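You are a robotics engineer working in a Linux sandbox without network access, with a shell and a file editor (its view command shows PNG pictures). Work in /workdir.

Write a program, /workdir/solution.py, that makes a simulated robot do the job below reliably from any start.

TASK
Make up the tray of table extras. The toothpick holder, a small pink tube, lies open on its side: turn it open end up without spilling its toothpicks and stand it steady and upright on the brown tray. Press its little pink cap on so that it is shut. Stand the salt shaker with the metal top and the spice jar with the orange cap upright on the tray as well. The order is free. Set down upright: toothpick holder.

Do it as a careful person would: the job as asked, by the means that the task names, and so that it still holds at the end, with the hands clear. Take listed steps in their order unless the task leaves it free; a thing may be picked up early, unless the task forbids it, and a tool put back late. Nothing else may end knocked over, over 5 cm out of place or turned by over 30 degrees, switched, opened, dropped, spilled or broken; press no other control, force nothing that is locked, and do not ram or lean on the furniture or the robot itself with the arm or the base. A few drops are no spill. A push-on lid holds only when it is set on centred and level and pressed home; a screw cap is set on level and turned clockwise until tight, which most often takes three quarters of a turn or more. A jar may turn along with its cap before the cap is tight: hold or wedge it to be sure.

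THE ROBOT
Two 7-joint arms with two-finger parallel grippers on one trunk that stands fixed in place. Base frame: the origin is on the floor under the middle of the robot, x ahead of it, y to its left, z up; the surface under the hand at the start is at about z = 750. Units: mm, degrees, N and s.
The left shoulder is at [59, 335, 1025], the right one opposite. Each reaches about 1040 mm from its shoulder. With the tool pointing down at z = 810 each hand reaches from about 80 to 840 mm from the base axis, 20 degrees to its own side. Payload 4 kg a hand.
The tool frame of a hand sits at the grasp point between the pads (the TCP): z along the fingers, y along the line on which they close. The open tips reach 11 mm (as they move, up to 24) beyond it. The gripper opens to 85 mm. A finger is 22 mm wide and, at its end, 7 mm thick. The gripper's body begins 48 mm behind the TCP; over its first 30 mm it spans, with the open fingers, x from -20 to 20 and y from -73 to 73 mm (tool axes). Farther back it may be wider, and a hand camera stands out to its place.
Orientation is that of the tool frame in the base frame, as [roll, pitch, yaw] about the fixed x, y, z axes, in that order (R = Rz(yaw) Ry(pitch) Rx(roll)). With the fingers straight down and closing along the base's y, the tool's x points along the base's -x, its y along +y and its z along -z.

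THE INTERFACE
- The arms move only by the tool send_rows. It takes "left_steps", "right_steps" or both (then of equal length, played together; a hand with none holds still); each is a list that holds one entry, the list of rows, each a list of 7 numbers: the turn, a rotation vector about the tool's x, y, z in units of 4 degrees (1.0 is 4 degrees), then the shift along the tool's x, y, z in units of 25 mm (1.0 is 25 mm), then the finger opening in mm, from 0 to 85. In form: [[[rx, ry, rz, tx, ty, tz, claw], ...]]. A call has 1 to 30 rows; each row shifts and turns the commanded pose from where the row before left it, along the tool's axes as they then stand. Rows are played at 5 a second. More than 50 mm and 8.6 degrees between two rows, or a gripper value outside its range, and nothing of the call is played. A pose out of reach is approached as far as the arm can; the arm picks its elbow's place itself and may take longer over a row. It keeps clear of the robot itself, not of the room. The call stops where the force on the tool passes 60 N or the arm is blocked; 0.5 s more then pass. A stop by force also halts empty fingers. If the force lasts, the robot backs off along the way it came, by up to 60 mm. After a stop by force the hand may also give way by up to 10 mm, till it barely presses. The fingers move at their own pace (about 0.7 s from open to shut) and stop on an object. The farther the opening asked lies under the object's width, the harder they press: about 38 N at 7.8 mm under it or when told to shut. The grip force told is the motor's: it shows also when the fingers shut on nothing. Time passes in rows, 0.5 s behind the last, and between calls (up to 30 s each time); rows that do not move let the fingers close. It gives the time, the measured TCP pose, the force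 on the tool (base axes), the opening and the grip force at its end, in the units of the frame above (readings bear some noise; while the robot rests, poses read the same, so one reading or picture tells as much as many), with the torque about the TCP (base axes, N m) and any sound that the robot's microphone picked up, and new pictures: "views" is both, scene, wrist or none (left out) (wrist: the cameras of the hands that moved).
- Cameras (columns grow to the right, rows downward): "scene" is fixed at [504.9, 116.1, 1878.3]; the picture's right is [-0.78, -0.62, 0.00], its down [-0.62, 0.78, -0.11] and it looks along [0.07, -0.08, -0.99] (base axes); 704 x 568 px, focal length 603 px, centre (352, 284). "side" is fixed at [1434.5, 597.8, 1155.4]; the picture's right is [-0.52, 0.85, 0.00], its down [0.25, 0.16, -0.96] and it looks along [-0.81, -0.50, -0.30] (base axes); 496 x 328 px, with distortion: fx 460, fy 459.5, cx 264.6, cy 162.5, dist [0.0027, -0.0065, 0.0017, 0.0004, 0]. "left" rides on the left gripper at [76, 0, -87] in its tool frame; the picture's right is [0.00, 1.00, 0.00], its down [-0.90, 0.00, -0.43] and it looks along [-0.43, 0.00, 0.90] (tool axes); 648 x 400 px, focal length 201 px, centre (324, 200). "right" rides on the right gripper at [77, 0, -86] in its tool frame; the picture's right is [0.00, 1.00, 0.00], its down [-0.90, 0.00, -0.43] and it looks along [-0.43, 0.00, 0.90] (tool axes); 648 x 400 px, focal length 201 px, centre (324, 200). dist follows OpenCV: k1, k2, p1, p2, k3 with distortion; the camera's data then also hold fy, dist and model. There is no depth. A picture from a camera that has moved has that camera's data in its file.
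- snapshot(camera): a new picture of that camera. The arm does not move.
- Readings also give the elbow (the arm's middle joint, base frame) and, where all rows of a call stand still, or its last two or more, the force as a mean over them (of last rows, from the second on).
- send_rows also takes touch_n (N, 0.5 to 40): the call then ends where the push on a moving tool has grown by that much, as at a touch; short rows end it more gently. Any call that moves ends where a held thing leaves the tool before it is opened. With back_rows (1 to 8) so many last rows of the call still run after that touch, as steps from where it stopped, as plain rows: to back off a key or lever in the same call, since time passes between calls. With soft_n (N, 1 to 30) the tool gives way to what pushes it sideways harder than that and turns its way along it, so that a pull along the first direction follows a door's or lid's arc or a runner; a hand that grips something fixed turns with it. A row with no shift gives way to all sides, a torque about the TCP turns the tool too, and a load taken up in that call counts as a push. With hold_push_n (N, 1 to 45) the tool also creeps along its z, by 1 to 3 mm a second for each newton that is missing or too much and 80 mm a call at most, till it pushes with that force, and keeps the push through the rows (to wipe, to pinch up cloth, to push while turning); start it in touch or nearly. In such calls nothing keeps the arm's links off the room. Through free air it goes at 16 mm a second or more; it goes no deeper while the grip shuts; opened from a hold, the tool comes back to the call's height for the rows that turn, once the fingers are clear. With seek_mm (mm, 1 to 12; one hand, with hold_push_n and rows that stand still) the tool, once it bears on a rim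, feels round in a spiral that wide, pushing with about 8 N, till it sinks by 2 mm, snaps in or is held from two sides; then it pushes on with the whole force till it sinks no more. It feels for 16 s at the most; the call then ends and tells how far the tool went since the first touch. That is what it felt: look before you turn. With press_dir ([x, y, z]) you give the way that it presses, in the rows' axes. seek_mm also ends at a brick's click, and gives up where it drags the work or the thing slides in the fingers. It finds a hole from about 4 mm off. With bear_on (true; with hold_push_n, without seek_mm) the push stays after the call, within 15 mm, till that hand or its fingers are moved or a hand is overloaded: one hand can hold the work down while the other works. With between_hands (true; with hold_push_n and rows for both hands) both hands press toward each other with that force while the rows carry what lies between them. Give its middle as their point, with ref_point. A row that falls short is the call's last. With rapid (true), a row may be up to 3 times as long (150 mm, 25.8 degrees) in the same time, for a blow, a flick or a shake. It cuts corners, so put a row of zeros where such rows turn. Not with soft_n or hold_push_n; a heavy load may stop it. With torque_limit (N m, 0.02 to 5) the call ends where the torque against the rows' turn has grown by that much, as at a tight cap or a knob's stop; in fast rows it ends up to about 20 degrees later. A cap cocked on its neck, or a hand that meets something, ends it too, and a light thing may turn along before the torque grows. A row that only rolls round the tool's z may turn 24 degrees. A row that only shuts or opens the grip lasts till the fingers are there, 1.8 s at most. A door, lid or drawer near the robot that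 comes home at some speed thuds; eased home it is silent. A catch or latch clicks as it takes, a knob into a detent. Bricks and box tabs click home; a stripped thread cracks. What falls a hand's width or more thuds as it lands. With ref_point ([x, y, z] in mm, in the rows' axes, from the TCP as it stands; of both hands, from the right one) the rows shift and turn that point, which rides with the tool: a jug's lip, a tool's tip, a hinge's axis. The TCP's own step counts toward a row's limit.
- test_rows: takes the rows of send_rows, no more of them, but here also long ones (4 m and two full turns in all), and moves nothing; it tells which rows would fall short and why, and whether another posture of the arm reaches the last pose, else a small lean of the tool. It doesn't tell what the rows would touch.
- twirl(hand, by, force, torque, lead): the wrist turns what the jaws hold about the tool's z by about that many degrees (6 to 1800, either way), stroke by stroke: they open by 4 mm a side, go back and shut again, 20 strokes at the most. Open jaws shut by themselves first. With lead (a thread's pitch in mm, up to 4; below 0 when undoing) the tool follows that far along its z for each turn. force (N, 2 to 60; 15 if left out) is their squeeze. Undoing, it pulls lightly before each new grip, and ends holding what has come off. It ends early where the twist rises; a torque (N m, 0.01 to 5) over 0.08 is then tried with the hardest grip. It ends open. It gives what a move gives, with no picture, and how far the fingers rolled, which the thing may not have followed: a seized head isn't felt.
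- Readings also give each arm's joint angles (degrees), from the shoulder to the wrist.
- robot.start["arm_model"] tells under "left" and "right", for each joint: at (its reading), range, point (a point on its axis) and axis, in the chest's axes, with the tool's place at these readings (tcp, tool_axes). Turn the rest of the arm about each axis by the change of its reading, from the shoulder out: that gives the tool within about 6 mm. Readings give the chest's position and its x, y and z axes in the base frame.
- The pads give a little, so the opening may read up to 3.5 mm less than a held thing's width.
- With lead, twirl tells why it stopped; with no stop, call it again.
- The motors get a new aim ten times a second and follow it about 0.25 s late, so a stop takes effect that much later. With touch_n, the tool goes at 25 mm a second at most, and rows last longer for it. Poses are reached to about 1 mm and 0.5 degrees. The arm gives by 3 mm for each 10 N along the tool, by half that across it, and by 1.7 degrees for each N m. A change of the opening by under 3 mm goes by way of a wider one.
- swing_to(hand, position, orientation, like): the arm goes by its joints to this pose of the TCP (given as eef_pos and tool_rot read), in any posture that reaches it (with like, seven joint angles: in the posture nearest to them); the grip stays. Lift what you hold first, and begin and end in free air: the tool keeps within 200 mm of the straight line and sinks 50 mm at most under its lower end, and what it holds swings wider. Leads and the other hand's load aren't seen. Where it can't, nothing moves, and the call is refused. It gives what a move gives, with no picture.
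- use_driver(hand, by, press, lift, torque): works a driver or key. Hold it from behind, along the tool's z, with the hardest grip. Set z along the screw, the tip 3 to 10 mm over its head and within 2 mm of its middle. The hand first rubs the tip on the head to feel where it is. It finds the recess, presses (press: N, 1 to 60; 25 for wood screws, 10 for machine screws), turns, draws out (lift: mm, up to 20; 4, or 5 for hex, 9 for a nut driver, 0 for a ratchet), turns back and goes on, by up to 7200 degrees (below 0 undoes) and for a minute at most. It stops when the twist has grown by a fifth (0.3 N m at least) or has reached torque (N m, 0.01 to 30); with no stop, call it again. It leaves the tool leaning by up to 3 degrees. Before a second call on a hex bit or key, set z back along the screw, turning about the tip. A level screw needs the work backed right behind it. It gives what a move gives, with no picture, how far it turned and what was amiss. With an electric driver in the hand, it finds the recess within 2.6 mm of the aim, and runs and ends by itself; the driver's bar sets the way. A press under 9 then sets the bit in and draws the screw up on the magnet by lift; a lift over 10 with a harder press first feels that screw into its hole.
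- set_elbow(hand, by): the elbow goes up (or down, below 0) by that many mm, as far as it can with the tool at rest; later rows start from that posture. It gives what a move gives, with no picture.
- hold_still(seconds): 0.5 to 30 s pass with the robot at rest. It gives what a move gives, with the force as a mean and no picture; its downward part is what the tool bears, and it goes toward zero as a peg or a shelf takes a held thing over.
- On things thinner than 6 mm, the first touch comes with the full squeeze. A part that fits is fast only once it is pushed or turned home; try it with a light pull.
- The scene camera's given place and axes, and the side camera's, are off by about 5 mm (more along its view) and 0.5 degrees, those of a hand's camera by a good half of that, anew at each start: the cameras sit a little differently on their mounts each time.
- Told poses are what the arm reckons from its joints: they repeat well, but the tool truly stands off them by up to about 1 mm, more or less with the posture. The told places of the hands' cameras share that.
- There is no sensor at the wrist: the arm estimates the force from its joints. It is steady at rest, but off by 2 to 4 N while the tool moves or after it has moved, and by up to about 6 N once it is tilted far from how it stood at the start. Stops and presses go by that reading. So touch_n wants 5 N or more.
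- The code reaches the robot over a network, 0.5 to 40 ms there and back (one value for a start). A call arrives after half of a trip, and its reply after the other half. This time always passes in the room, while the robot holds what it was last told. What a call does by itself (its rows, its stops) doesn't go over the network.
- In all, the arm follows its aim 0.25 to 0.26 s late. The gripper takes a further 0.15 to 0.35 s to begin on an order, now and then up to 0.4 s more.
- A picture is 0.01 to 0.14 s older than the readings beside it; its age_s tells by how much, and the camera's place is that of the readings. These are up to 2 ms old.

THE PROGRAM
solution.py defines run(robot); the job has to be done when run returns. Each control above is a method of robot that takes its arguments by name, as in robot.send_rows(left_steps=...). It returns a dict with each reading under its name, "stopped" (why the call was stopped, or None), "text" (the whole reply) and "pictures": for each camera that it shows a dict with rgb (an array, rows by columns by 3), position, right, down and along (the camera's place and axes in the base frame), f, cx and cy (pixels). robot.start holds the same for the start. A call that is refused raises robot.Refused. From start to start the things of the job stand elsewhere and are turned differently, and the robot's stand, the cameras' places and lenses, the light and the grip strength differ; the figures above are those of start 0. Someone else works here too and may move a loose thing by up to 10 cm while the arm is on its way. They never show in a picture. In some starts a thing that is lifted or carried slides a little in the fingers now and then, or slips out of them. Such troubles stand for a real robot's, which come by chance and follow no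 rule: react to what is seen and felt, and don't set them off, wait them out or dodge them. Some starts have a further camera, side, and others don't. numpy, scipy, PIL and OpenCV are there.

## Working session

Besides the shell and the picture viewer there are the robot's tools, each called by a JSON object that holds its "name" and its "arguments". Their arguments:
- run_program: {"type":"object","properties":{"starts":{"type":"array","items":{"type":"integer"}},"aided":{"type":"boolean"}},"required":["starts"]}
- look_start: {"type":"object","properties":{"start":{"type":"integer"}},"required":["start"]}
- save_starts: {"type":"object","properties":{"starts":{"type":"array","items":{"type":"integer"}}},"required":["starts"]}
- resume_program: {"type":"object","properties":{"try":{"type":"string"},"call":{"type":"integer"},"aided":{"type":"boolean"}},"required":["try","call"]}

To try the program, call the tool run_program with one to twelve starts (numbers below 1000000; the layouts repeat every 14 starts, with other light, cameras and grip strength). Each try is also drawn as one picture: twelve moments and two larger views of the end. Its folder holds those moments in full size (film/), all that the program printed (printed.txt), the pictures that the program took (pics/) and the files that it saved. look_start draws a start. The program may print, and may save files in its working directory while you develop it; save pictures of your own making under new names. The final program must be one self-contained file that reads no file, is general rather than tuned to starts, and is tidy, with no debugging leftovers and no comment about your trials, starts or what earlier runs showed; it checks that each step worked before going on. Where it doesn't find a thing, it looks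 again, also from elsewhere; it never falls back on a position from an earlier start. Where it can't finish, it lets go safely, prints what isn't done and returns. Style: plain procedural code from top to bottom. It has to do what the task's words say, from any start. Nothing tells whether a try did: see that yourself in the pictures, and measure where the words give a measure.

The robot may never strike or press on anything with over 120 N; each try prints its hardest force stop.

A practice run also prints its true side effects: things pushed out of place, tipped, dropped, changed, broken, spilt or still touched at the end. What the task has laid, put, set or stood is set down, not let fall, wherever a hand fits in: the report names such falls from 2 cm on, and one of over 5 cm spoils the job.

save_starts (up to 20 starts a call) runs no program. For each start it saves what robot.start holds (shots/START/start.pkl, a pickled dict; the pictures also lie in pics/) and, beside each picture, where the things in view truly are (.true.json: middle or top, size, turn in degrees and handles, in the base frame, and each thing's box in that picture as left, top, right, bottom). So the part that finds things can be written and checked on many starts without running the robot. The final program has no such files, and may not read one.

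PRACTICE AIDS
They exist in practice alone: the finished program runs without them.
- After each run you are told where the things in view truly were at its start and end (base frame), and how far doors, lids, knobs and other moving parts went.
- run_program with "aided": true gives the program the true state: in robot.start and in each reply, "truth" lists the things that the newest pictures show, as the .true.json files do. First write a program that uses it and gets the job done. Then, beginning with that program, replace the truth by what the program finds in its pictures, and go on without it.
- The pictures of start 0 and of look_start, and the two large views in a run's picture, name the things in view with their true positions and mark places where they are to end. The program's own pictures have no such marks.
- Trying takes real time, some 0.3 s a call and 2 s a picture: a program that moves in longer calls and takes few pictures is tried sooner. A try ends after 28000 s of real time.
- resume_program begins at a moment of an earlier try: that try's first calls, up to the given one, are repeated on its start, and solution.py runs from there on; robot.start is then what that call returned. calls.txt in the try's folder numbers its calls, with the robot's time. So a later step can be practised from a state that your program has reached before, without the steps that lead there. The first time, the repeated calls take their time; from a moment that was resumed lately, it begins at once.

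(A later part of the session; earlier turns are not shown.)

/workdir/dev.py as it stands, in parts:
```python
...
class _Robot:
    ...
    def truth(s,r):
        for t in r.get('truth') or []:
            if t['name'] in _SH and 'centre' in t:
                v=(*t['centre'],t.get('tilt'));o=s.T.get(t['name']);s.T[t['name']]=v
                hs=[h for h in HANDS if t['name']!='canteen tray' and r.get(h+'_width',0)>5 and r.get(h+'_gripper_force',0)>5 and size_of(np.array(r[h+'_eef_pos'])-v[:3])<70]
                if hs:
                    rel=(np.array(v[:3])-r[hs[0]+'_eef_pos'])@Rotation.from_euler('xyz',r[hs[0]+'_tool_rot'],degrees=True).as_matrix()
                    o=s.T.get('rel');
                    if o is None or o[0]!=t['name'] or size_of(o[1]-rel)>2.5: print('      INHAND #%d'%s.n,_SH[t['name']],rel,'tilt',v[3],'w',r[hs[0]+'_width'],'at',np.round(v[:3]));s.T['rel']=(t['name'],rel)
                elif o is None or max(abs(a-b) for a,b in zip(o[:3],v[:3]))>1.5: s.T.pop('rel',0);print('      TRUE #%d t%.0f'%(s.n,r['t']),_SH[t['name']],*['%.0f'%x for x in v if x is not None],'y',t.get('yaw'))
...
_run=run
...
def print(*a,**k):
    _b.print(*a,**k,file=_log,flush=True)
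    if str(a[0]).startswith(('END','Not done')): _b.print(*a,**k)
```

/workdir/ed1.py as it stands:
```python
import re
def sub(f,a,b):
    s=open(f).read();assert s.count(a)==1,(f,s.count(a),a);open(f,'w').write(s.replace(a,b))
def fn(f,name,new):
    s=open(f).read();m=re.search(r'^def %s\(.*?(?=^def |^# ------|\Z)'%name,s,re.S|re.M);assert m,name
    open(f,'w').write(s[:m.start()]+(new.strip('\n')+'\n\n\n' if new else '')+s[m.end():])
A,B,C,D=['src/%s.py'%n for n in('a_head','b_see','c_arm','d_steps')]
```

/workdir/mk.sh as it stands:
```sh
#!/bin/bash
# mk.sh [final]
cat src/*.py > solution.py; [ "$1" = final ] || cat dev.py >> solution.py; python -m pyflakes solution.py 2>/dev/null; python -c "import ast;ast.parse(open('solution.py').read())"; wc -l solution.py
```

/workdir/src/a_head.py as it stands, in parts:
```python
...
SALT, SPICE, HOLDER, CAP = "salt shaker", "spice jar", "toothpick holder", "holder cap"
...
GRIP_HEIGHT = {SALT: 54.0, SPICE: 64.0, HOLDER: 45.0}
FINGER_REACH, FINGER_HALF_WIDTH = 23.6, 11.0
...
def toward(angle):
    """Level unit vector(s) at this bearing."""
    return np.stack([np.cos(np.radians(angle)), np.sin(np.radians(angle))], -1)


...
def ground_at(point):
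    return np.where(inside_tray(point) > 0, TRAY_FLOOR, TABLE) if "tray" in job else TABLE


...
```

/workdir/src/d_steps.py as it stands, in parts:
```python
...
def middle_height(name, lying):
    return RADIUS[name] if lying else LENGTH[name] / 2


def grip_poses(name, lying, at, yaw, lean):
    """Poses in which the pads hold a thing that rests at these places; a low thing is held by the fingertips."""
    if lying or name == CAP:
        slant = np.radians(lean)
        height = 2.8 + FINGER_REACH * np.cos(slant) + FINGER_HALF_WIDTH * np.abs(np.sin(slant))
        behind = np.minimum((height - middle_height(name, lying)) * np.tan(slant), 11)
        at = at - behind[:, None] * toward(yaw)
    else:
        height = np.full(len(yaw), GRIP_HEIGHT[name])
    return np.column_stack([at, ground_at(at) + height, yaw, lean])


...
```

{"name": "run_program", "arguments": {"starts": [1,2,5,6,7,8,9,10,11,12,13,19], "aided": true}}

```text
start 1: the program crashed; ended at 24 s after 9 calls; force stops 0; side effects: none; picture: runs/018_start1/film.png
truly, at the start (base frame, mm): toothpick holder middle [429.0, -161.0, 764.0], turned -45.0 degrees; canteen tray middle [539.0, 73.0, 761.0], turned 5.0 degrees; salt shaker middle [930.0, 147.0, 794.0], turned 25.0 degrees; spice jar middle [941.0, -89.0, 800.0], turned -154.0 degrees; jug lid middle [632.0, -402.0, 970.0], turned 28.0 degrees; curry plate middle [446.0, -317.0, 764.0], turned -50.0 degrees; water jug middle [610.0, -414.0, 859.0], turned 28.0 degrees; holder cap middle [610.0, -140.0, 755.0], turned -90.0 degrees; yoghurt plate middle [446.0, -505.0, 764.0], turned -15.0 degrees
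truly, at the end (base frame, mm): toothpick holder middle [429.0, -161.0, 764.0], turned -45.0 degrees; canteen tray middle [539.0, 73.0, 761.0], turned 5.0 degrees; salt shaker middle [930.0, 147.0, 794.0], turned 25.0 degrees; spice jar middle [941.0, -89.0, 800.0], turned -154.0 degrees
Traceback (most recent call last):
  File "solution.py", line 1167, in run
    _run(_Robot(robot));print('END',_n(),'cpu %.0f'%_time.process_time(),job['shut'],'misses',job['misses'])
    ~~~~^^^^^^^^^^^^^^^
  File "solution.py", line 1086, in run
    goes[waiting[0]] += 1 if advance(waiting[0]) else 2
                             ~~~~~~~^^^^^^^^^^^^
  File "solution.py", line 1140, in w
    r=fn(*a,**k)
  File "solution.py", line 1047, in advance
    return put_cap_on() if name == CAP else is_done(name) or carry_to_tray(name)
                                                             ~~~~~~~~~~~~~^^^^^^
  File "solution.py", line 917, in carry_to_tray
    return carry(name, spots, random.uniform(-90, 90, len(spots)), spot_costs(name, spots))
  File "solution.py", line 901, in carry
    paths, effort = carrying_paths(name, spots, yaw, lean, turns)
                    ~~~~~~~~~~~~~~^^^^^^^^^^^^^^^^^^^^^^^^^^^^^^^
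  File "solution.py", line 791, in carrying_paths
    pick = grip_poses(name, thing["lying"], thing["at"], yaw, lean)
  File "solution.py", line 764, in grip_poses
    return np.column_stack([at, ground_at(at) + height, yaw, lean])
           ~~~~~~~~~~~~~~~^^^^^^^^^^^^^^^^^^^^^^^^^^^^^^^^^^^^^^^^^
ValueError: all the input array dimensions except for the concatenation axis must match exactly, but along dimension 0, the array at index 0 has size 2 and the array at index 1 has size 30000

start 2: the program crashed; ended at 25 s after 9 calls; force stops 0; side effects: none; picture: runs/018_start2/film.png
truly, at the start (base frame, mm): toothpick holder middle [429.0, -161.0, 764.0], turned -45.0 degrees; canteen tray middle [505.0, 202.0, 761.0], turned 82.0 degrees; salt shaker middle [781.0, 38.0, 794.0], turned 65.0 degrees; spice jar middle [940.0, 239.0, 800.0], turned -173.0 degrees; jug lid middle [632.0, -402.0, 970.0], turned 28.0 degrees; holder cap middle [610.0, -140.0, 755.0], turned -90.0 degrees; curry plate middle [446.0, -317.0, 764.0], turned -50.0 degrees; water jug middle [610.0, -414.0, 859.0], turned 28.0 degrees; chicken scrap middle [780.0, -232.0, 765.0], turned -117.0 degrees; chicken bone middle [795.0, -239.0, 766.0], turned -142.0 degrees; chicken scrap middle [801.0, -259.0, 767.0], turned -70.0 degrees; flatbread piece middle [815.0, -242.0, 758.0]; chicken scrap middle [822.0, -245.0, 765.0], turned -105.0 degrees; bread plate middle [825.0, -255.0, 764.0], turned -80.0 degrees; yoghurt plate middle [446.0, -505.0, 764.0], turned -15.0 degrees; jug lid middle [701.0, -570.0, 997.0], turned 2.0 degrees
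truly, at the end (base frame, mm): toothpick holder middle [429.0, -161.0, 764.0], turned -45.0 degrees; canteen tray middle [505.0, 202.0, 761.0], turned 82.0 degrees; salt shaker middle [781.0, 38.0, 794.0], turned 65.0 degrees; spice jar middle [940.0, 239.0, 800.0], turned -173.0 degrees
Traceback (most recent call last):
  File "solution.py", line 1167, in run
    _run(_Robot(robot));print('END',_n(),'cpu %.0f'%_time.process_time(),job['shut'],'misses',job['misses'])
    ~~~~^^^^^^^^^^^^^^^
  File "solution.py", line 1086, in run
    goes[waiting[0]] += 1 if advance(waiting[0]) else 2
                             ~~~~~~~^^^^^^^^^^^^
  File "solution.py", line 1140, in w
    r=fn(*a,**k)
  File "solution.py", line 1047, in advance
    return put_cap_on() if name == CAP else is_done(name) or carry_to_tray(name)
                                                             ~~~~~~~~~~~~~^^^^^^
  File "solution.py", line 917, in carry_to_tray
    return carry(name, spots, random.uniform(-90, 90, len(spots)), spot_costs(name, spots))
  File "solution.py", line 901, in carry
    paths, effort = carrying_paths(name, spots, yaw, lean, turns)
                    ~~~~~~~~~~~~~~^^^^^^^^^^^^^^^^^^^^^^^^^^^^^^^
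  File "solution.py", line 791, in carrying_paths
    pick = grip_poses(name, thing["lying"], thing["at"], yaw, lean)
  File "solution.py", line 764, in grip_poses
    return np.column_stack([at, ground_at(at) + height, yaw, lean])
           ~~~~~~~~~~~~~~~^^^^^^^^^^^^^^^^^^^^^^^^^^^^^^^^^^^^^^^^^
ValueError: all the input array dimensions except for the concatenation axis must match exactly, but along dimension 0, the array at index 0 has size 2 and the array at index 1 has size 30000

start 5: the program crashed; ended at 25 s after 9 calls; force stops 0; side effects: none; picture: runs/018_start5/film.png
truly, at the start (base frame, mm): toothpick holder middle [429.0, -211.0, 764.0], turned -45.0 degrees; canteen tray middle [570.0, 120.0, 761.0], turned -90.0 degrees; salt shaker middle [663.0, -133.0, 794.0], turned -175.0 degrees; spice jar middle [890.0, 190.0, 800.0], turned 168.0 degrees; jug lid middle [632.0, -452.0, 970.0], turned 28.0 degrees; curry plate middle [446.0, -367.0, 764.0], turned -50.0 degrees; water jug middle [610.0, -464.0, 859.0], turned 28.0 degrees; holder cap middle [610.0, -190.0, 755.0], turned -90.0 degrees; chicken scrap middle [780.0, -282.0, 765.0], turned -117.0 degrees; tumbler middle [680.0, 445.0, 796.0], turned -90.0 degrees; yoghurt plate middle [446.0, -555.0, 764.0], turned -15.0 degrees; chicken bone middle [795.0, -289.0, 766.0], turned -142.0 degrees; chicken scrap middle [801.0, -309.0, 767.0], turned -70.0 degrees; jug lid middle [701.0, -620.0, 997.0], turned 2.0 degrees; flatbread piece middle [815.0, -292.0, 758.0]; chicken scrap middle [822.0, -295.0, 765.0], turned -105.0 degrees
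truly, at the end (base frame, mm): toothpick holder middle [429.0, -211.0, 764.0], turned -45.0 degrees; canteen tray middle [570.0, 120.0, 761.0], turned -90.0 degrees; salt shaker middle [663.0, -133.0, 794.0], turned -175.0 degrees; spice jar middle [890.0, 190.0, 800.0], turned 168.0 degrees
Traceback (most recent call last):
  File "solution.py", line 1167, in run
    _run(_Robot(robot));print('END',_n(),'cpu %.0f'%_time.process_time(),job['shut'],'misses',job['misses'])
    ~~~~^^^^^^^^^^^^^^^
  File "solution.py", line 1086, in run
    goes[waiting[0]] += 1 if advance(waiting[0]) else 2
                             ~~~~~~~^^^^^^^^^^^^
  File "solution.py", line 1140, in w
    r=fn(*a,**k)
  File "solution.py", line 1047, in advance
    return put_cap_on() if name == CAP else is_done(name) or carry_to_tray(name)
                                                             ~~~~~~~~~~~~~^^^^^^
  File "solution.py", line 917, in carry_to_tray
    return carry(name, spots, random.uniform(-90, 90, len(spots)), spot_costs(name, spots))
  File "solution.py", line 901, in carry
    paths, effort = carrying_paths(name, spots, yaw, lean, turns)
                    ~~~~~~~~~~~~~~^^^^^^^^^^^^^^^^^^^^^^^^^^^^^^^
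  File "solution.py", line 791, in carrying_paths
    pick = grip_poses(name, thing["lying"], thing["at"], yaw, lean)
  File "solution.py", line 764, in grip_poses
    return np.column_stack([at, ground_at(at) + height, yaw, lean])
           ~~~~~~~~~~~~~~~^^^^^^^^^^^^^^^^^^^^^^^^^^^^^^^^^^^^^^^^^
ValueError: all the input array dimensions except for the concatenation axis must match exactly, but along dimension 0, the array at index 0 has size 2 and the array at index 1 has size 30000

start 6: the program crashed; ended at 25 s after 9 calls; force stops 0; side effects: none; picture: runs/018_start6/film.png
truly, at the start (base frame, mm): toothpick holder middle [379.0, -161.0, 764.0], turned -45.0 degrees; canteen tray middle [460.0, 189.0, 761.0], turned -177.0 degrees; salt shaker middle [797.0, 11.0, 794.0], turned -166.0 degrees; spice jar middle [850.0, 229.0, 800.0], turned 72.0 degrees; jug lid middle [582.0, -402.0, 970.0], turned 28.0 degrees; curry plate middle [396.0, -317.0, 764.0], turned -50.0 degrees; water jug middle [560.0, -414.0, 859.0], turned 28.0 degrees; holder cap middle [560.0, -140.0, 755.0], turned -90.0 degrees; tumbler middle [630.0, 495.0, 796.0], turned -90.0 degrees; mug middle [765.0, 475.0, 797.0], turned 110.0 degrees; lid middle [850.0, 229.0, 844.0], turned 72.0 degrees; chicken scrap middle [730.0, -232.0, 765.0], turned -117.0 degrees
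truly, at the end (base frame, mm): toothpick holder middle [379.0, -161.0, 764.0], turned -45.0 degrees; canteen tray middle [460.0, 189.0, 761.0], turned -177.0 degrees; salt shaker middle [797.0, 11.0, 794.0], turned -166.0 degrees; spice jar middle [850.0, 229.0, 800.0], turned 72.0 degrees
Traceback (most recent call last):
  File "solution.py", line 1167, in run
    _run(_Robot(robot));print('END',_n(),'cpu %.0f'%_time.process_time(),job['shut'],'misses',job['misses'])
    ~~~~^^^^^^^^^^^^^^^
  File "solution.py", line 1086, in run
    goes[waiting[0]] += 1 if advance(waiting[0]) else 2
                             ~~~~~~~^^^^^^^^^^^^
  File "solution.py", line 1140, in w
    r=fn(*a,**k)
  File "solution.py", line 1047, in advance
    return put_cap_on() if name == CAP else is_done(name) or carry_to_tray(name)
                                                             ~~~~~~~~~~~~~^^^^^^
  File "solution.py", line 917, in carry_to_tray
    return carry(name, spots, random.uniform(-90, 90, len(spots)), spot_costs(name, spots))
  File "solution.py", line 901, in carry
    paths, effort = carrying_paths(name, spots, yaw, lean, turns)
                    ~~~~~~~~~~~~~~^^^^^^^^^^^^^^^^^^^^^^^^^^^^^^^
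  File "solution.py", line 791, in carrying_paths
    pick = grip_poses(name, thing["lying"], thing["at"], yaw, lean)
  File "solution.py", line 764, in grip_poses
    return np.column_stack([at, ground_at(at) + height, yaw, lean])
           ~~~~~~~~~~~~~~~^^^^^^^^^^^^^^^^^^^^^^^^^^^^^^^^^^^^^^^^^
ValueError: all the input array dimensions except for the concatenation axis must match exactly, but along dimension 0, the array at index 0 has size 2 and the array at index 1 has size 30000

start 7: the program crashed; ended at 24 s after 9 calls; force stops 0; side effects: none; picture: runs/018_start7/film.png
truly, at the start (base frame, mm): toothpick holder middle [821.0, 111.0, 764.0], turned 135.0 degrees; canteen tray middle [704.0, -191.0, 761.0], turned 6.0 degrees; salt shaker middle [214.0, 102.0, 794.0], turned -143.0 degrees; spice jar middle [327.0, -37.0, 800.0], turned 64.0 degrees; jug lid middle [617.0, 353.0, 970.0], turned -152.0 degrees; water jug middle [640.0, 364.0, 859.0], turned -152.0 degrees; chicken scrap middle [449.0, 209.0, 767.0], turned 110.0 degrees; lid middle [327.0, -37.0, 844.0], turned 64.0 degrees; chicken bone middle [455.0, 189.0, 766.0], turned 38.0 degrees; chicken scrap middle [470.0, 182.0, 765.0], turned 63.0 degrees; chicken scrap middle [428.0, 195.0, 765.0], turned 75.0 degrees; bread plate middle [425.0, 205.0, 764.0], turned 100.0 degrees; serving spoon middle [383.0, 207.0, 780.0], turned 56.0 degrees; flatbread piece middle [435.0, 192.0, 758.0]; jug lid middle [549.0, 520.0, 997.0], turned -178.0 degrees; potato piece middle [373.0, 397.0, 777.0], turned 52.0 degrees
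truly, at the end (base frame, mm): toothpick holder middle [821.0, 111.0, 764.0], turned 135.0 degrees; canteen tray middle [704.0, -191.0, 761.0], turned 6.0 degrees; salt shaker middle [214.0, 102.0, 794.0], turned -143.0 degrees; spice jar middle [327.0, -37.0, 800.0], turned 64.0 degrees; lid middle [327.0, -37.0, 844.0], turned 64.0 degrees; jug lid middle [549.0, 520.0, 997.0], turned -178.0 degrees; tub lid middle [275.0, 600.0, 754.0], turned 98.0 degrees; chicken piece middle [343.0, 416.0, 776.0], turned 152.0 degrees; food tub middle [351.0, 395.0, 788.0], turned 129.0 degrees; chicken piece middle [342.0, 378.0, 777.0], turned 130.0 degrees; potato piece middle [373.0, 397.0, 777.0], turned 52.0 degrees; underplate middle [348.0, 391.0, 764.0], turned 110.0 degrees
Traceback (most recent call last):
  File "solution.py", line 1167, in run
    _run(_Robot(robot));print('END',_n(),'cpu %.0f'%_time.process_time(),job['shut'],'misses',job['misses'])
    ~~~~^^^^^^^^^^^^^^^
  File "solution.py", line 1086, in run
    goes[waiting[0]] += 1 if advance(waiting[0]) else 2
                             ~~~~~~~^^^^^^^^^^^^
  File "solution.py", line 1140, in w
    r=fn(*a,**k)
  File "solution.py", line 1047, in advance
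    return put_cap_on() if name == CAP else is_done(name) or carry_to_tray(name)
                                                             ~~~~~~~~~~~~~^^^^^^
  File "solution.py", line 917, in carry_to_tray
    return carry(name, spots, random.uniform(-90, 90, len(spots)), spot_costs(name, spots))
  File "solution.py", line 901, in carry
    paths, effort = carrying_paths(name, spots, yaw, lean, turns)
                    ~~~~~~~~~~~~~~^^^^^^^^^^^^^^^^^^^^^^^^^^^^^^^
  File "solution.py", line 791, in carrying_paths
    pick = grip_poses(name, thing["lying"], thing["at"], yaw, lean)
  File "solution.py", line 764, in grip_poses
    return np.column_stack([at, ground_at(at) + height, yaw, lean])
           ~~~~~~~~~~~~~~~^^^^^^^^^^^^^^^^^^^^^^^^^^^^^^^^^^^^^^^^^
ValueError: all the input array dimensions except for the concatenation axis must match exactly, but along dimension 0, the array at index 0 has size 2 and the array at index 1 has size 30000

start 8: the program crashed; ended at 26 s after 9 calls; force stops 0; side effects: none; picture: runs/018_start8/film.png
truly, at the start (base frame, mm): toothpick holder middle [429.0, -161.0, 764.0], turned -45.0 degrees; canteen tray middle [548.0, 138.0, 761.0], turned -99.0 degrees; salt shaker middle [860.0, -83.0, 794.0], turned -143.0 degrees; spice jar middle [972.0, -82.0, 800.0], turned 146.0 degrees; jug lid middle [632.0, -402.0, 970.0], turned 28.0 degrees; water jug middle [610.0, -414.0, 859.0], turned 28.0 degrees; curry plate middle [446.0, -317.0, 764.0], turned -50.0 degrees; jug lid middle [701.0, -570.0, 997.0], turned 2.0 degrees; holder cap middle [610.0, -140.0, 755.0], turned -90.0 degrees; yoghurt plate middle [446.0, -505.0, 764.0], turned -15.0 degrees; water jug middle [679.0, -571.0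, 869.0], turned 2.0 degrees; chicken scrap middle [780.0, -232.0, 765.0], turned -117.0 degrees; chicken bone middle [795.0, -239.0, 766.0], turned -142.0 degrees; chicken scrap middle [801.0, -259.0, 767.0], turned -70.0 degrees; chicken scrap middle [822.0, -245.0, 765.0], turned -105.0 degrees; flatbread piece middle [815.0, -242.0, 758.0]
truly, at the end (base frame, mm): toothpick holder middle [429.0, -161.0, 764.0], turned -45.0 degrees; canteen tray middle [548.0, 138.0, 761.0], turned -99.0 degrees; salt shaker middle [860.0, -83.0, 794.0], turned -143.0 degrees; spice jar middle [972.0, -82.0, 800.0], turned 146.0 degrees
Traceback (most recent call last):
  File "solution.py", line 1167, in run
    _run(_Robot(robot));print('END',_n(),'cpu %.0f'%_time.process_time(),job['shut'],'misses',job['misses'])
    ~~~~^^^^^^^^^^^^^^^
  File "solution.py", line 1086, in run
    goes[waiting[0]] += 1 if advance(waiting[0]) else 2
                             ~~~~~~~^^^^^^^^^^^^
  File "solution.py", line 1140, in w
    r=fn(*a,**k)
  File "solution.py", line 1047, in advance
    return put_cap_on() if name == CAP else is_done(name) or carry_to_tray(name)
                                                             ~~~~~~~~~~~~~^^^^^^
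  File "solution.py", line 917, in carry_to_tray
    return carry(name, spots, random.uniform(-90, 90, len(spots)), spot_costs(name, spots))
  File "solution.py", line 901, in carry
    paths, effort = carrying_paths(name, spots, yaw, lean, turns)
                    ~~~~~~~~~~~~~~^^^^^^^^^^^^^^^^^^^^^^^^^^^^^^^
  File "solution.py", line 791, in carrying_paths
    pick = grip_poses(name, thing["lying"], thing["at"], yaw, lean)
  File "solution.py", line 764, in grip_poses
    return np.column_stack([at, ground_at(at) + height, yaw, lean])
           ~~~~~~~~~~~~~~~^^^^^^^^^^^^^^^^^^^^^^^^^^^^^^^^^^^^^^^^^
ValueError: all the input array dimensions except for the concatenation axis must match exactly, but along dimension 0, the array at index 0 has size 2 and the array at index 1 has size 30000

start 9: the program crashed; ended at 25 s after 9 calls; force stops 0; side effects: none; picture: runs/018_start9/film.png
truly, at the start (base frame, mm): toothpick holder middle [379.0, -111.0, 764.0], turned -45.0 degrees; canteen tray middle [440.0, 182.0, 761.0], turned 101.0 degrees; salt shaker middle [680.0, 131.0, 794.0], turned -16.0 degrees; spice jar middle [957.0, 62.0, 800.0], turned 29.0 degrees; jug lid middle [582.0, -352.0, 970.0], turned 28.0 degrees; water jug middle [560.0, -364.0, 859.0], turned 28.0 degrees; curry plate middle [396.0, -267.0, 764.0], turned -50.0 degrees; holder cap middle [560.0, -90.0, 755.0], turned -90.0 degrees; tumbler middle [630.0, 545.0, 796.0], turned -90.0 degrees; mug middle [765.0, 525.0, 797.0], turned 110.0 degrees; chicken scrap middle [730.0, -182.0, 765.0], turned -117.0 degrees; jug lid middle [651.0, -520.0, 997.0], turned 2.0 degrees; yoghurt plate middle [396.0, -455.0, 764.0], turned -15.0 degrees; chicken bone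 middle [745.0, -189.0, 766.0], turned -142.0 degrees; chicken scrap middle [751.0, -209.0, 767.0], turned -70.0 degrees
truly, at the end (base frame, mm): toothpick holder middle [379.0, -111.0, 764.0], turned -45.0 degrees; canteen tray middle [440.0, 182.0, 761.0], turned 101.0 degrees; salt shaker middle [680.0, 131.0, 794.0], turned -16.0 degrees; spice jar middle [957.0, 62.0, 800.0], turned 29.0 degrees
Traceback (most recent call last):
  File "solution.py", line 1167, in run
    _run(_Robot(robot));print('END',_n(),'cpu %.0f'%_time.process_time(),job['shut'],'misses',job['misses'])
    ~~~~^^^^^^^^^^^^^^^
  File "solution.py", line 1086, in run
    goes[waiting[0]] += 1 if advance(waiting[0]) else 2
                             ~~~~~~~^^^^^^^^^^^^
  File "solution.py", line 1140, in w
    r=fn(*a,**k)
  File "solution.py", line 1047, in advance
    return put_cap_on() if name == CAP else is_done(name) or carry_to_tray(name)
                                                             ~~~~~~~~~~~~~^^^^^^
  File "solution.py", line 917, in carry_to_tray
    return carry(name, spots, random.uniform(-90, 90, len(spots)), spot_costs(name, spots))
  File "solution.py", line 901, in carry
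    paths, effort = carrying_paths(name, spots, yaw, lean, turns)
                    ~~~~~~~~~~~~~~^^^^^^^^^^^^^^^^^^^^^^^^^^^^^^^
  File "solution.py", line 791, in carrying_paths
    pick = grip_poses(name, thing["lying"], thing["at"], yaw, lean)
  File "solution.py", line 764, in grip_poses
    return np.column_stack([at, ground_at(at) + height, yaw, lean])
           ~~~~~~~~~~~~~~~^^^^^^^^^^^^^^^^^^^^^^^^^^^^^^^^^^^^^^^^^
ValueError: all the input array dimensions except for the concatenation axis must match exactly, but along dimension 0, the array at index 0 has size 2 and the array at index 1 has size 30000

start 10: the program crashed; ended at 26 s after 9 calls; force stops 0; side effects: none; picture: runs/018_start10/film.png
truly, at the start (base frame, mm): toothpick holder middle [479.0, -161.0, 764.0], turned -45.0 degrees; canteen tray middle [543.0, 204.0, 761.0], turned -85.0 degrees; salt shaker middle [969.0, -44.0, 794.0], turned -71.0 degrees; spice jar middle [987.0, 81.0, 800.0], turned -62.0 degrees; curry plate middle [496.0, -317.0, 764.0], turned -50.0 degrees; jug lid middle [682.0, -402.0, 970.0], turned 28.0 degrees; holder cap middle [660.0, -140.0, 755.0], turned -90.0 degrees; water jug middle [660.0, -414.0, 859.0], turned 28.0 degrees; tumbler middle [730.0, 495.0, 796.0], turned -90.0 degrees; chicken scrap middle [830.0, -232.0, 765.0], turned -117.0 degrees; yoghurt plate middle [496.0, -505.0, 764.0], turned -15.0 degrees; chicken bone middle [845.0, -239.0, 766.0], turned -142.0 degrees; teaspoon middle [695.0, 630.0, 757.0], turned -84.0 degrees; mug middle [865.0, 475.0, 797.0], turned 110.0 degrees; chicken scrap middle [851.0, -259.0, 767.0], turned -70.0 degrees; flatbread piece middle [865.0, -242.0, 758.0]
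truly, at the end (base frame, mm): toothpick holder middle [479.0, -161.0, 764.0], turned -45.0 degrees; canteen tray middle [543.0, 204.0, 761.0], turned -85.0 degrees; salt shaker middle [969.0, -44.0, 794.0], turned -71.0 degrees; spice jar middle [987.0, 81.0, 800.0], turned -62.0 degrees
Traceback (most recent call last):
  File "solution.py", line 1167, in run
    _run(_Robot(robot));print('END',_n(),'cpu %.0f'%_time.process_time(),job['shut'],'misses',job['misses'])
    ~~~~^^^^^^^^^^^^^^^
  File "solution.py", line 1086, in run
    goes[waiting[0]] += 1 if advance(waiting[0]) else 2
                             ~~~~~~~^^^^^^^^^^^^
  File "solution.py", line 1140, in w
    r=fn(*a,**k)
  File "solution.py", line 1047, in advance
    return put_cap_on() if name == CAP else is_done(name) or carry_to_tray(name)
                                                             ~~~~~~~~~~~~~^^^^^^
  File "solution.py", line 917, in carry_to_tray
    return carry(name, spots, random.uniform(-90, 90, len(spots)), spot_costs(name, spots))
  File "solution.py", line 901, in carry
    paths, effort = carrying_paths(name, spots, yaw, lean, turns)
                    ~~~~~~~~~~~~~~^^^^^^^^^^^^^^^^^^^^^^^^^^^^^^^
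  File "solution.py", line 791, in carrying_paths
    pick = grip_poses(name, thing["lying"], thing["at"], yaw, lean)
  File "solution.py", line 764, in grip_poses
    return np.column_stack([at, ground_at(at) + height, yaw, lean])
           ~~~~~~~~~~~~~~~^^^^^^^^^^^^^^^^^^^^^^^^^^^^^^^^^^^^^^^^^
ValueError: all the input array dimensions except for the concatenation axis must match exactly, but along dimension 0, the array at index 0 has size 2 and the array at index 1 has size 30000

start 11: the program crashed; ended at 24 s after 9 calls; force stops 0; side effects: none; picture: runs/018_start11/film.png
truly, at the start (base frame, mm): toothpick holder middle [429.0, -211.0, 764.0], turned -45.0 degrees; canteen tray middle [626.0, 93.0, 761.0], turned 8.0 degrees; salt shaker middle [722.0, -139.0, 794.0], turned 142.0 degrees; spice jar middle [904.0, 240.0, 800.0], turned -92.0 degrees; holder cap middle [610.0, -190.0, 755.0], turned -90.0 degrees; jug lid middle [632.0, -452.0, 970.0], turned 28.0 degrees; curry plate middle [446.0, -367.0, 764.0], turned -50.0 degrees; water jug middle [610.0, -464.0, 859.0], turned 28.0 degrees
truly, at the end (base frame, mm): toothpick holder middle [429.0, -211.0, 764.0], turned -45.0 degrees; canteen tray middle [626.0, 93.0, 761.0], turned 8.0 degrees; salt shaker middle [722.0, -139.0, 794.0], turned 142.0 degrees; spice jar middle [904.0, 240.0, 800.0], turned -92.0 degrees
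Traceback (most recent call last):
  File "solution.py", line 1167, in run
    _run(_Robot(robot));print('END',_n(),'cpu %.0f'%_time.process_time(),job['shut'],'misses',job['misses'])
    ~~~~^^^^^^^^^^^^^^^
  File "solution.py", line 1086, in run
    goes[waiting[0]] += 1 if advance(waiting[0]) else 2
                             ~~~~~~~^^^^^^^^^^^^
  File "solution.py", line 1140, in w
    r=fn(*a,**k)
  File "solution.py", line 1047, in advance
    return put_cap_on() if name == CAP else is_done(name) or carry_to_tray(name)
                                                             ~~~~~~~~~~~~~^^^^^^
  File "solution.py", line 917, in carry_to_tray
    return carry(name, spots, random.uniform(-90, 90, len(spots)), spot_costs(name, spots))
  File "solution.py", line 901, in carry
    paths, effort = carrying_paths(name, spots, yaw, lean, turns)
                    ~~~~~~~~~~~~~~^^^^^^^^^^^^^^^^^^^^^^^^^^^^^^^
  File "solution.py", line 791, in carrying_paths
    pick = grip_poses(name, thing["lying"], thing["at"], yaw, lean)
  File "solution.py", line 764, in grip_poses
    return np.column_stack([at, ground_at(at) + height, yaw, lean])
           ~~~~~~~~~~~~~~~^^^^^^^^^^^^^^^^^^^^^^^^^^^^^^^^^^^^^^^^^
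ValueError: all the input array dimensions except for the concatenation axis must match exactly, but along dimension 0, the array at index 0 has size 2 and the array at index 1 has size 30000

start 12: the program crashed; ended at 24 s after 9 calls; force stops 0; side effects: none; picture: runs/018_start12/film.png
truly, at the start (base frame, mm): toothpick holder middle [821.0, 111.0, 764.0], turned 135.0 degrees; canteen tray middle [691.0, -162.0, 761.0], turned 90.0 degrees; salt shaker middle [581.0, 171.0, 794.0], turned 131.0 degrees; spice jar middle [226.0, -142.0, 800.0], turned -65.0 degrees; jug lid middle [617.0, 353.0, 970.0], turned -152.0 degrees; serving spoon middle [383.0, 207.0, 780.0], turned 56.0 degrees; chicken bone middle [455.0, 189.0, 766.0], turned 38.0 degrees; chicken scrap middle [428.0, 195.0, 765.0], turned 75.0 degrees; chicken scrap middle [449.0, 209.0, 767.0], turned 110.0 degrees; chicken scrap middle [470.0, 182.0, 765.0], turned 63.0 degrees; bread plate middle [425.0, 205.0, 764.0], turned 100.0 degrees; flatbread piece middle [435.0, 192.0, 758.0]; lid middle [226.0, -142.0, 844.0], turned -65.0 degrees; water jug middle [640.0, 364.0, 859.0], turned -152.0 degrees; jug lid middle [549.0, 520.0, 997.0], turned -178.0 degrees; chicken piece middle [342.0, 378.0, 777.0], turned 130.0 degrees
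truly, at the end (base frame, mm): toothpick holder middle [821.0, 111.0, 764.0], turned 135.0 degrees; canteen tray middle [691.0, -162.0, 761.0], turned 90.0 degrees; salt shaker middle [581.0, 171.0, 794.0], turned 131.0 degrees; spice jar middle [226.0, -142.0, 800.0], turned -65.0 degrees; lid middle [226.0, -142.0, 844.0], turned -65.0 degrees; jug lid middle [549.0, 520.0, 997.0], turned -178.0 degrees; tub lid middle [275.0, 600.0, 754.0], turned 98.0 degrees; chicken piece middle [343.0, 416.0, 776.0], turned 152.0 degrees; food tub middle [351.0, 395.0, 788.0], turned 129.0 degrees; chicken piece middle [342.0, 378.0, 777.0], turned 130.0 degrees; potato piece middle [373.0, 397.0, 777.0], turned 52.0 degrees; underplate middle [348.0, 391.0, 764.0], turned 110.0 degrees
Traceback (most recent call last):
  File "solution.py", line 1167, in run
    _run(_Robot(robot));print('END',_n(),'cpu %.0f'%_time.process_time(),job['shut'],'misses',job['misses'])
    ~~~~^^^^^^^^^^^^^^^
  File "solution.py", line 1086, in run
    goes[waiting[0]] += 1 if advance(waiting[0]) else 2
                             ~~~~~~~^^^^^^^^^^^^
  File "solution.py", line 1140, in w
    r=fn(*a,**k)
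  File "solution.py", line 1047, in advance
    return put_cap_on() if name == CAP else is_done(name) or carry_to_tray(name)
                                                             ~~~~~~~~~~~~~^^^^^^
  File "solution.py", line 917, in carry_to_tray
    return carry(name, spots, random.uniform(-90, 90, len(spots)), spot_costs(name, spots))
  File "solution.py", line 901, in carry
    paths, effort = carrying_paths(name, spots, yaw, lean, turns)
                    ~~~~~~~~~~~~~~^^^^^^^^^^^^^^^^^^^^^^^^^^^^^^^
  File "solution.py", line 791, in carrying_paths
    pick = grip_poses(name, thing["lying"], thing["at"], yaw, lean)
  File "solution.py", line 764, in grip_poses
    return np.column_stack([at, ground_at(at) + height, yaw, lean])
           ~~~~~~~~~~~~~~~^^^^^^^^^^^^^^^^^^^^^^^^^^^^^^^^^^^^^^^^^
ValueError: all the input array dimensions except for the concatenation axis must match exactly, but along dimension 0, the array at index 0 has size 2 and the array at index 1 has size 30000

start 13: the program crashed; ended at 26 s after 9 calls; force stops 0; side effects: none; picture: runs/018_start13/film.png
truly, at the start (base frame, mm): toothpick holder middle [379.0, -211.0, 764.0], turned -45.0 degrees; canteen tray middle [431.0, 139.0, 761.0], turned -95.0 degrees; salt shaker middle [845.0, 10.0, 794.0], turned 156.0 degrees; spice jar middle [892.0, 207.0, 800.0], turned -77.0 degrees; jug lid middle [582.0, -452.0, 970.0], turned 28.0 degrees; holder cap middle [560.0, -190.0, 755.0], turned -90.0 degrees; water jug middle [560.0, -464.0, 859.0], turned 28.0 degrees; curry plate middle [396.0, -367.0, 764.0], turned -50.0 degrees; chicken scrap middle [730.0, -282.0, 765.0], turned -117.0 degrees; chicken bone middle [745.0, -289.0, 766.0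], turned -142.0 degrees; chicken scrap middle [751.0, -309.0, 767.0], turned -70.0 degrees; tumbler middle [630.0, 445.0, 796.0], turned -90.0 degrees; flatbread piece middle [765.0, -292.0, 758.0]; chicken scrap middle [772.0, -295.0, 765.0], turned -105.0 degrees; bread plate middle [775.0, -305.0, 764.0], turned -80.0 degrees; yoghurt plate middle [396.0, -555.0, 764.0], turned -15.0 degrees
truly, at the end (base frame, mm): toothpick holder middle [379.0, -211.0, 764.0], turned -45.0 degrees; canteen tray middle [431.0, 139.0, 761.0], turned -95.0 degrees; salt shaker middle [845.0, 10.0, 794.0], turned 156.0 degrees; spice jar middle [892.0, 207.0, 800.0], turned -77.0 degrees
Traceback (most recent call last):
  File "solution.py", line 1167, in run
    _run(_Robot(robot));print('END',_n(),'cpu %.0f'%_time.process_time(),job['shut'],'misses',job['misses'])
    ~~~~^^^^^^^^^^^^^^^
  File "solution.py", line 1086, in run
    goes[waiting[0]] += 1 if advance(waiting[0]) else 2
                             ~~~~~~~^^^^^^^^^^^^
  File "solution.py", line 1140, in w
    r=fn(*a,**k)
  File "solution.py", line 1047, in advance
    return put_cap_on() if name == CAP else is_done(name) or carry_to_tray(name)
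                                                             ~~~~~~~~~~~~~^^^^^^
  File "solution.py", line 917, in carry_to_tray
    return carry(name, spots, random.uniform(-90, 90, len(spots)), spot_costs(name, spots))
  File "solution.py", line 901, in carry
    paths, effort = carrying_paths(name, spots, yaw, lean, turns)
                    ~~~~~~~~~~~~~~^^^^^^^^^^^^^^^^^^^^^^^^^^^^^^^
  File "solution.py", line 791, in carrying_paths
    pick = grip_poses(name, thing["lying"], thing["at"], yaw, lean)
  File "solution.py", line 764, in grip_poses
    return np.column_stack([at, ground_at(at) + height, yaw, lean])
           ~~~~~~~~~~~~~~~^^^^^^^^^^^^^^^^^^^^^^^^^^^^^^^^^^^^^^^^^
ValueError: all the input array dimensions except for the concatenation axis must match exactly, but along dimension 0, the array at index 0 has size 2 and the array at index 1 has size 30000

start 19: the program crashed; ended at 25 s after 9 calls; force stops 0; side effects: none; picture: runs/018_start19/film.png
truly, at the start (base frame, mm): toothpick holder middle [429.0, -211.0, 764.0], turned -45.0 degrees; canteen tray middle [570.0, 120.0, 761.0], turned -90.0 degrees; salt shaker middle [663.0, -133.0, 794.0], turned -175.0 degrees; spice jar middle [890.0, 190.0, 800.0], turned 168.0 degrees; jug lid middle [632.0, -452.0, 970.0], turned 28.0 degrees; curry plate middle [446.0, -367.0, 764.0], turned -50.0 degrees; holder cap middle [610.0, -190.0, 755.0], turned -90.0 degrees; water jug middle [610.0, -464.0, 859.0], turned 28.0 degrees; tumbler middle [680.0, 445.0, 796.0], turned -90.0 degrees; chicken scrap middle [780.0, -282.0, 765.0], turned -117.0 degrees; chicken bone middle [795.0, -289.0, 766.0], turned -142.0 degrees; chicken scrap middle [801.0, -309.0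, 767.0], turned -70.0 degrees; yoghurt plate middle [446.0, -555.0, 764.0], turned -15.0 degrees; lid middle [890.0, 190.0, 844.0], turned 168.0 degrees; flatbread piece middle [815.0, -292.0, 758.0]; chicken scrap middle [822.0, -295.0, 765.0], turned -105.0 degrees
truly, at the end (base frame, mm): toothpick holder middle [429.0, -211.0, 764.0], turned -45.0 degrees; canteen tray middle [570.0, 120.0, 761.0], turned -90.0 degrees; salt shaker middle [663.0, -133.0, 794.0], turned -175.0 degrees; spice jar middle [890.0, 190.0, 800.0], turned 168.0 degrees
Traceback (most recent call last):
  File "solution.py", line 1167, in run
    _run(_Robot(robot));print('END',_n(),'cpu %.0f'%_time.process_time(),job['shut'],'misses',job['misses'])
    ~~~~^^^^^^^^^^^^^^^
  File "solution.py", line 1086, in run
    goes[waiting[0]] += 1 if advance(waiting[0]) else 2
                             ~~~~~~~^^^^^^^^^^^^
  File "solution.py", line 1140, in w
    r=fn(*a,**k)
  File "solution.py", line 1047, in advance
    return put_cap_on() if name == CAP else is_done(name) or carry_to_tray(name)
                                                             ~~~~~~~~~~~~~^^^^^^
  File "solution.py", line 917, in carry_to_tray
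    return carry(name, spots, random.uniform(-90, 90, len(spots)), spot_costs(name, spots))
  File "solution.py", line 901, in carry
    paths, effort = carrying_paths(name, spots, yaw, lean, turns)
                    ~~~~~~~~~~~~~~^^^^^^^^^^^^^^^^^^^^^^^^^^^^^^^
  File "solution.py", line 791, in carrying_paths
    pick = grip_poses(name, thing["lying"], thing["at"], yaw, lean)
  File "solution.py", line 764, in grip_poses
    return np.column_stack([at, ground_at(at) + height, yaw, lean])
           ~~~~~~~~~~~~~~~^^^^^^^^^^^^^^^^^^^^^^^^^^^^^^^^^^^^^^^^^
ValueError: all the input array dimensions except for the concatenation axis must match exactly, but along dimension 0, the array at index 0 has size 2 and the array at index 1 has size 30000
```

```bash
cd /workdir; cat > ed5.py <<'E'
from ed1 import *
fn(D,'grip_poses','''
def grip_poses(name, lying, at, yaw, lean):
    """Poses in which the pads hold a thing that rests at these places; a low thing is held by the fingertips."""
    height, behind = GRIP_HEIGHT.get(name), np.zeros(len(yaw))
    if lying or name == CAP:
        slant = np.radians(lean)
        height = 2.8 + FINGER_REACH * np.cos(slant) + FINGER_HALF_WIDTH * np.abs(np.sin(slant))
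        behind = np.minimum((height - middle_height(name, lying)) * np.tan(slant), 11)
    at = at - behind[:, None] * toward(yaw)
    return np.column_stack([at, ground_at(at) + height, yaw, lean])
''')
sub('dev.py','''    _run(_Robot(robot));print(''','''    try: _run(_Robot(robot))
    except Exception as e:
        import traceback;print(traceback.format_exc());print('END CRASH',repr(e)[:150])
    print(''')
E
python ed5.py; ./mk.sh; rm -rf runs/018_*
```

```text
1175 solution.py
```

{"name": "run_program", "arguments": {"starts": [1], "aided": true}}

```text
start 1: the program ran to its end; ended at 348 s after 183 calls; force stops 0; side effects: none; picture: runs/019_start1/film.png
truly, at the start (base frame, mm): toothpick holder middle [429.0, -161.0, 764.0], turned -45.0 degrees; canteen tray middle [539.0, 73.0, 761.0], turned 5.0 degrees; salt shaker middle [930.0, 147.0, 794.0], turned 25.0 degrees; spice jar middle [941.0, -89.0, 800.0], turned -154.0 degrees; jug lid middle [632.0, -402.0, 970.0], turned 28.0 degrees; curry plate middle [446.0, -317.0, 764.0], turned -50.0 degrees; water jug middle [610.0, -414.0, 859.0], turned 28.0 degrees; holder cap middle [610.0, -140.0, 755.0], turned -90.0 degrees; yoghurt plate middle [446.0, -505.0, 764.0], turned -15.0 degrees
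truly, at the end (base frame, mm): toothpick holder middle [540.0, 31.0, 785.0], turned -44.0 degrees; canteen tray middle [539.0, 73.0, 761.0], turned 5.0 degrees; salt shaker middle [670.0, 175.0, 798.0], turned 21.0 degrees; spice jar middle [679.0, 60.0, 804.0], turned -100.0 degrees
END #183 t348 cpu 37 True misses 0
```

```bash
cd /workdir; cat > lg.sh <<'E'
#!/bin/bash
# short log of a run folder
grep -v "rated [1-9]\|sight .*m0\.\|pick_up True\|^  mount\|TRUE #0\|: touch $" $1/log.txt | sed 's/^ *//; s/  */ /g; s/ r-*0.0//' | cut -c1-${2:-130}
E
chmod +x lg.sh; ./lg.sh $(ls -d runs/* | tail -1)
```

```text
tray [535. 70.] h6 m0.92
#9 t23 ADVANCE salt [926.5 146.5] h0 m0.11
INHAND #17 salt [-7.3 0.8 7.6] tilt 0 w 38.1 at [931. 149. 794.]
#33 t64 ADVANCE spice [937.6 -88.3] h44 m0.35
INHAND #41 spice [-14.1 1.1 3.9] tilt 1 w 42.8 at [942. -88. 800.]
#63 t122 ADVANCE holder [ 427.4 -163. ] LYING h45 m0.27
mouth_shade h44 0.53
mouth_shade h225 1.22
INHAND #85 holder [ 1.2 -0.1 17.1] tilt 90 w 29.1 at [ 430. -162. 765.]
#105 t210 ADVANCE holder [540.3 27.8] LYING h125 m0.44
INHAND #115 holder [-1.1 0.4 16.2] tilt 91 w 28.8 at [537. 27. 785.]
#132 t256 ADVANCE cap [ 608.3 -140.6] h-1 m0.16
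INHAND #141 cap [ 0.4 0.5 20.5] tilt 3 w 29.1 at [ 611. -139. 756.]
cap in hand -0.9 line 0.08
INHAND #151 holder [59.1 0.7 25. ] tilt 0 w 29.1 at [539. 28. 785.]
INHAND #151 cap [-0.1 0.3 20.1] tilt 3 w 29.1 at [575. -19. 790.]
cap in hand -0.7 line 0.03
cap in hand -0.9 line 0.04
#155 t288 aim [538.9 28.8 810.4 127.7 0. ] holder [539.5 28.1] h38 m0.29
INHAND #157 holder [-1.4 -0.6 64.8] tilt 0 w 29.1 at [539. 28. 785.]
INHAND #157 cap [ 0.9 -0.1 20.8] tilt 3 w 29.1 at [538. 30. 829.]
#158 t296 send_rows r [539.6 29.5 839.4] F [-0.5, 0.8, 2.2] w 29.1 stopped in row 22 (right hand): touch ['heard: snap']
INHAND #158 holder [ 0.2 0.9 54.4] tilt 1 w 29.1 at [540. 30. 785.]
INHAND #158 cap [ 0.8 -0.1 20.4] tilt 3 w 29.1 at [539. 30. 819.]
#165 t309 INSPECT
mouth_shade h39 0.97
END #183 t348 cpu 37 True misses 0
```

```bash
cd /workdir; sed -i "s/size_of(np.array(r\[h+'_eef_pos'\])-v\[:3\])<70\]/size_of(np.array(r[h+'_eef_pos'])-v[:3])<(70 if t['name'] in (SALT,SPICE) else 32)]/" dev.py; ./mk.sh
```

```text
1175 solution.py
```

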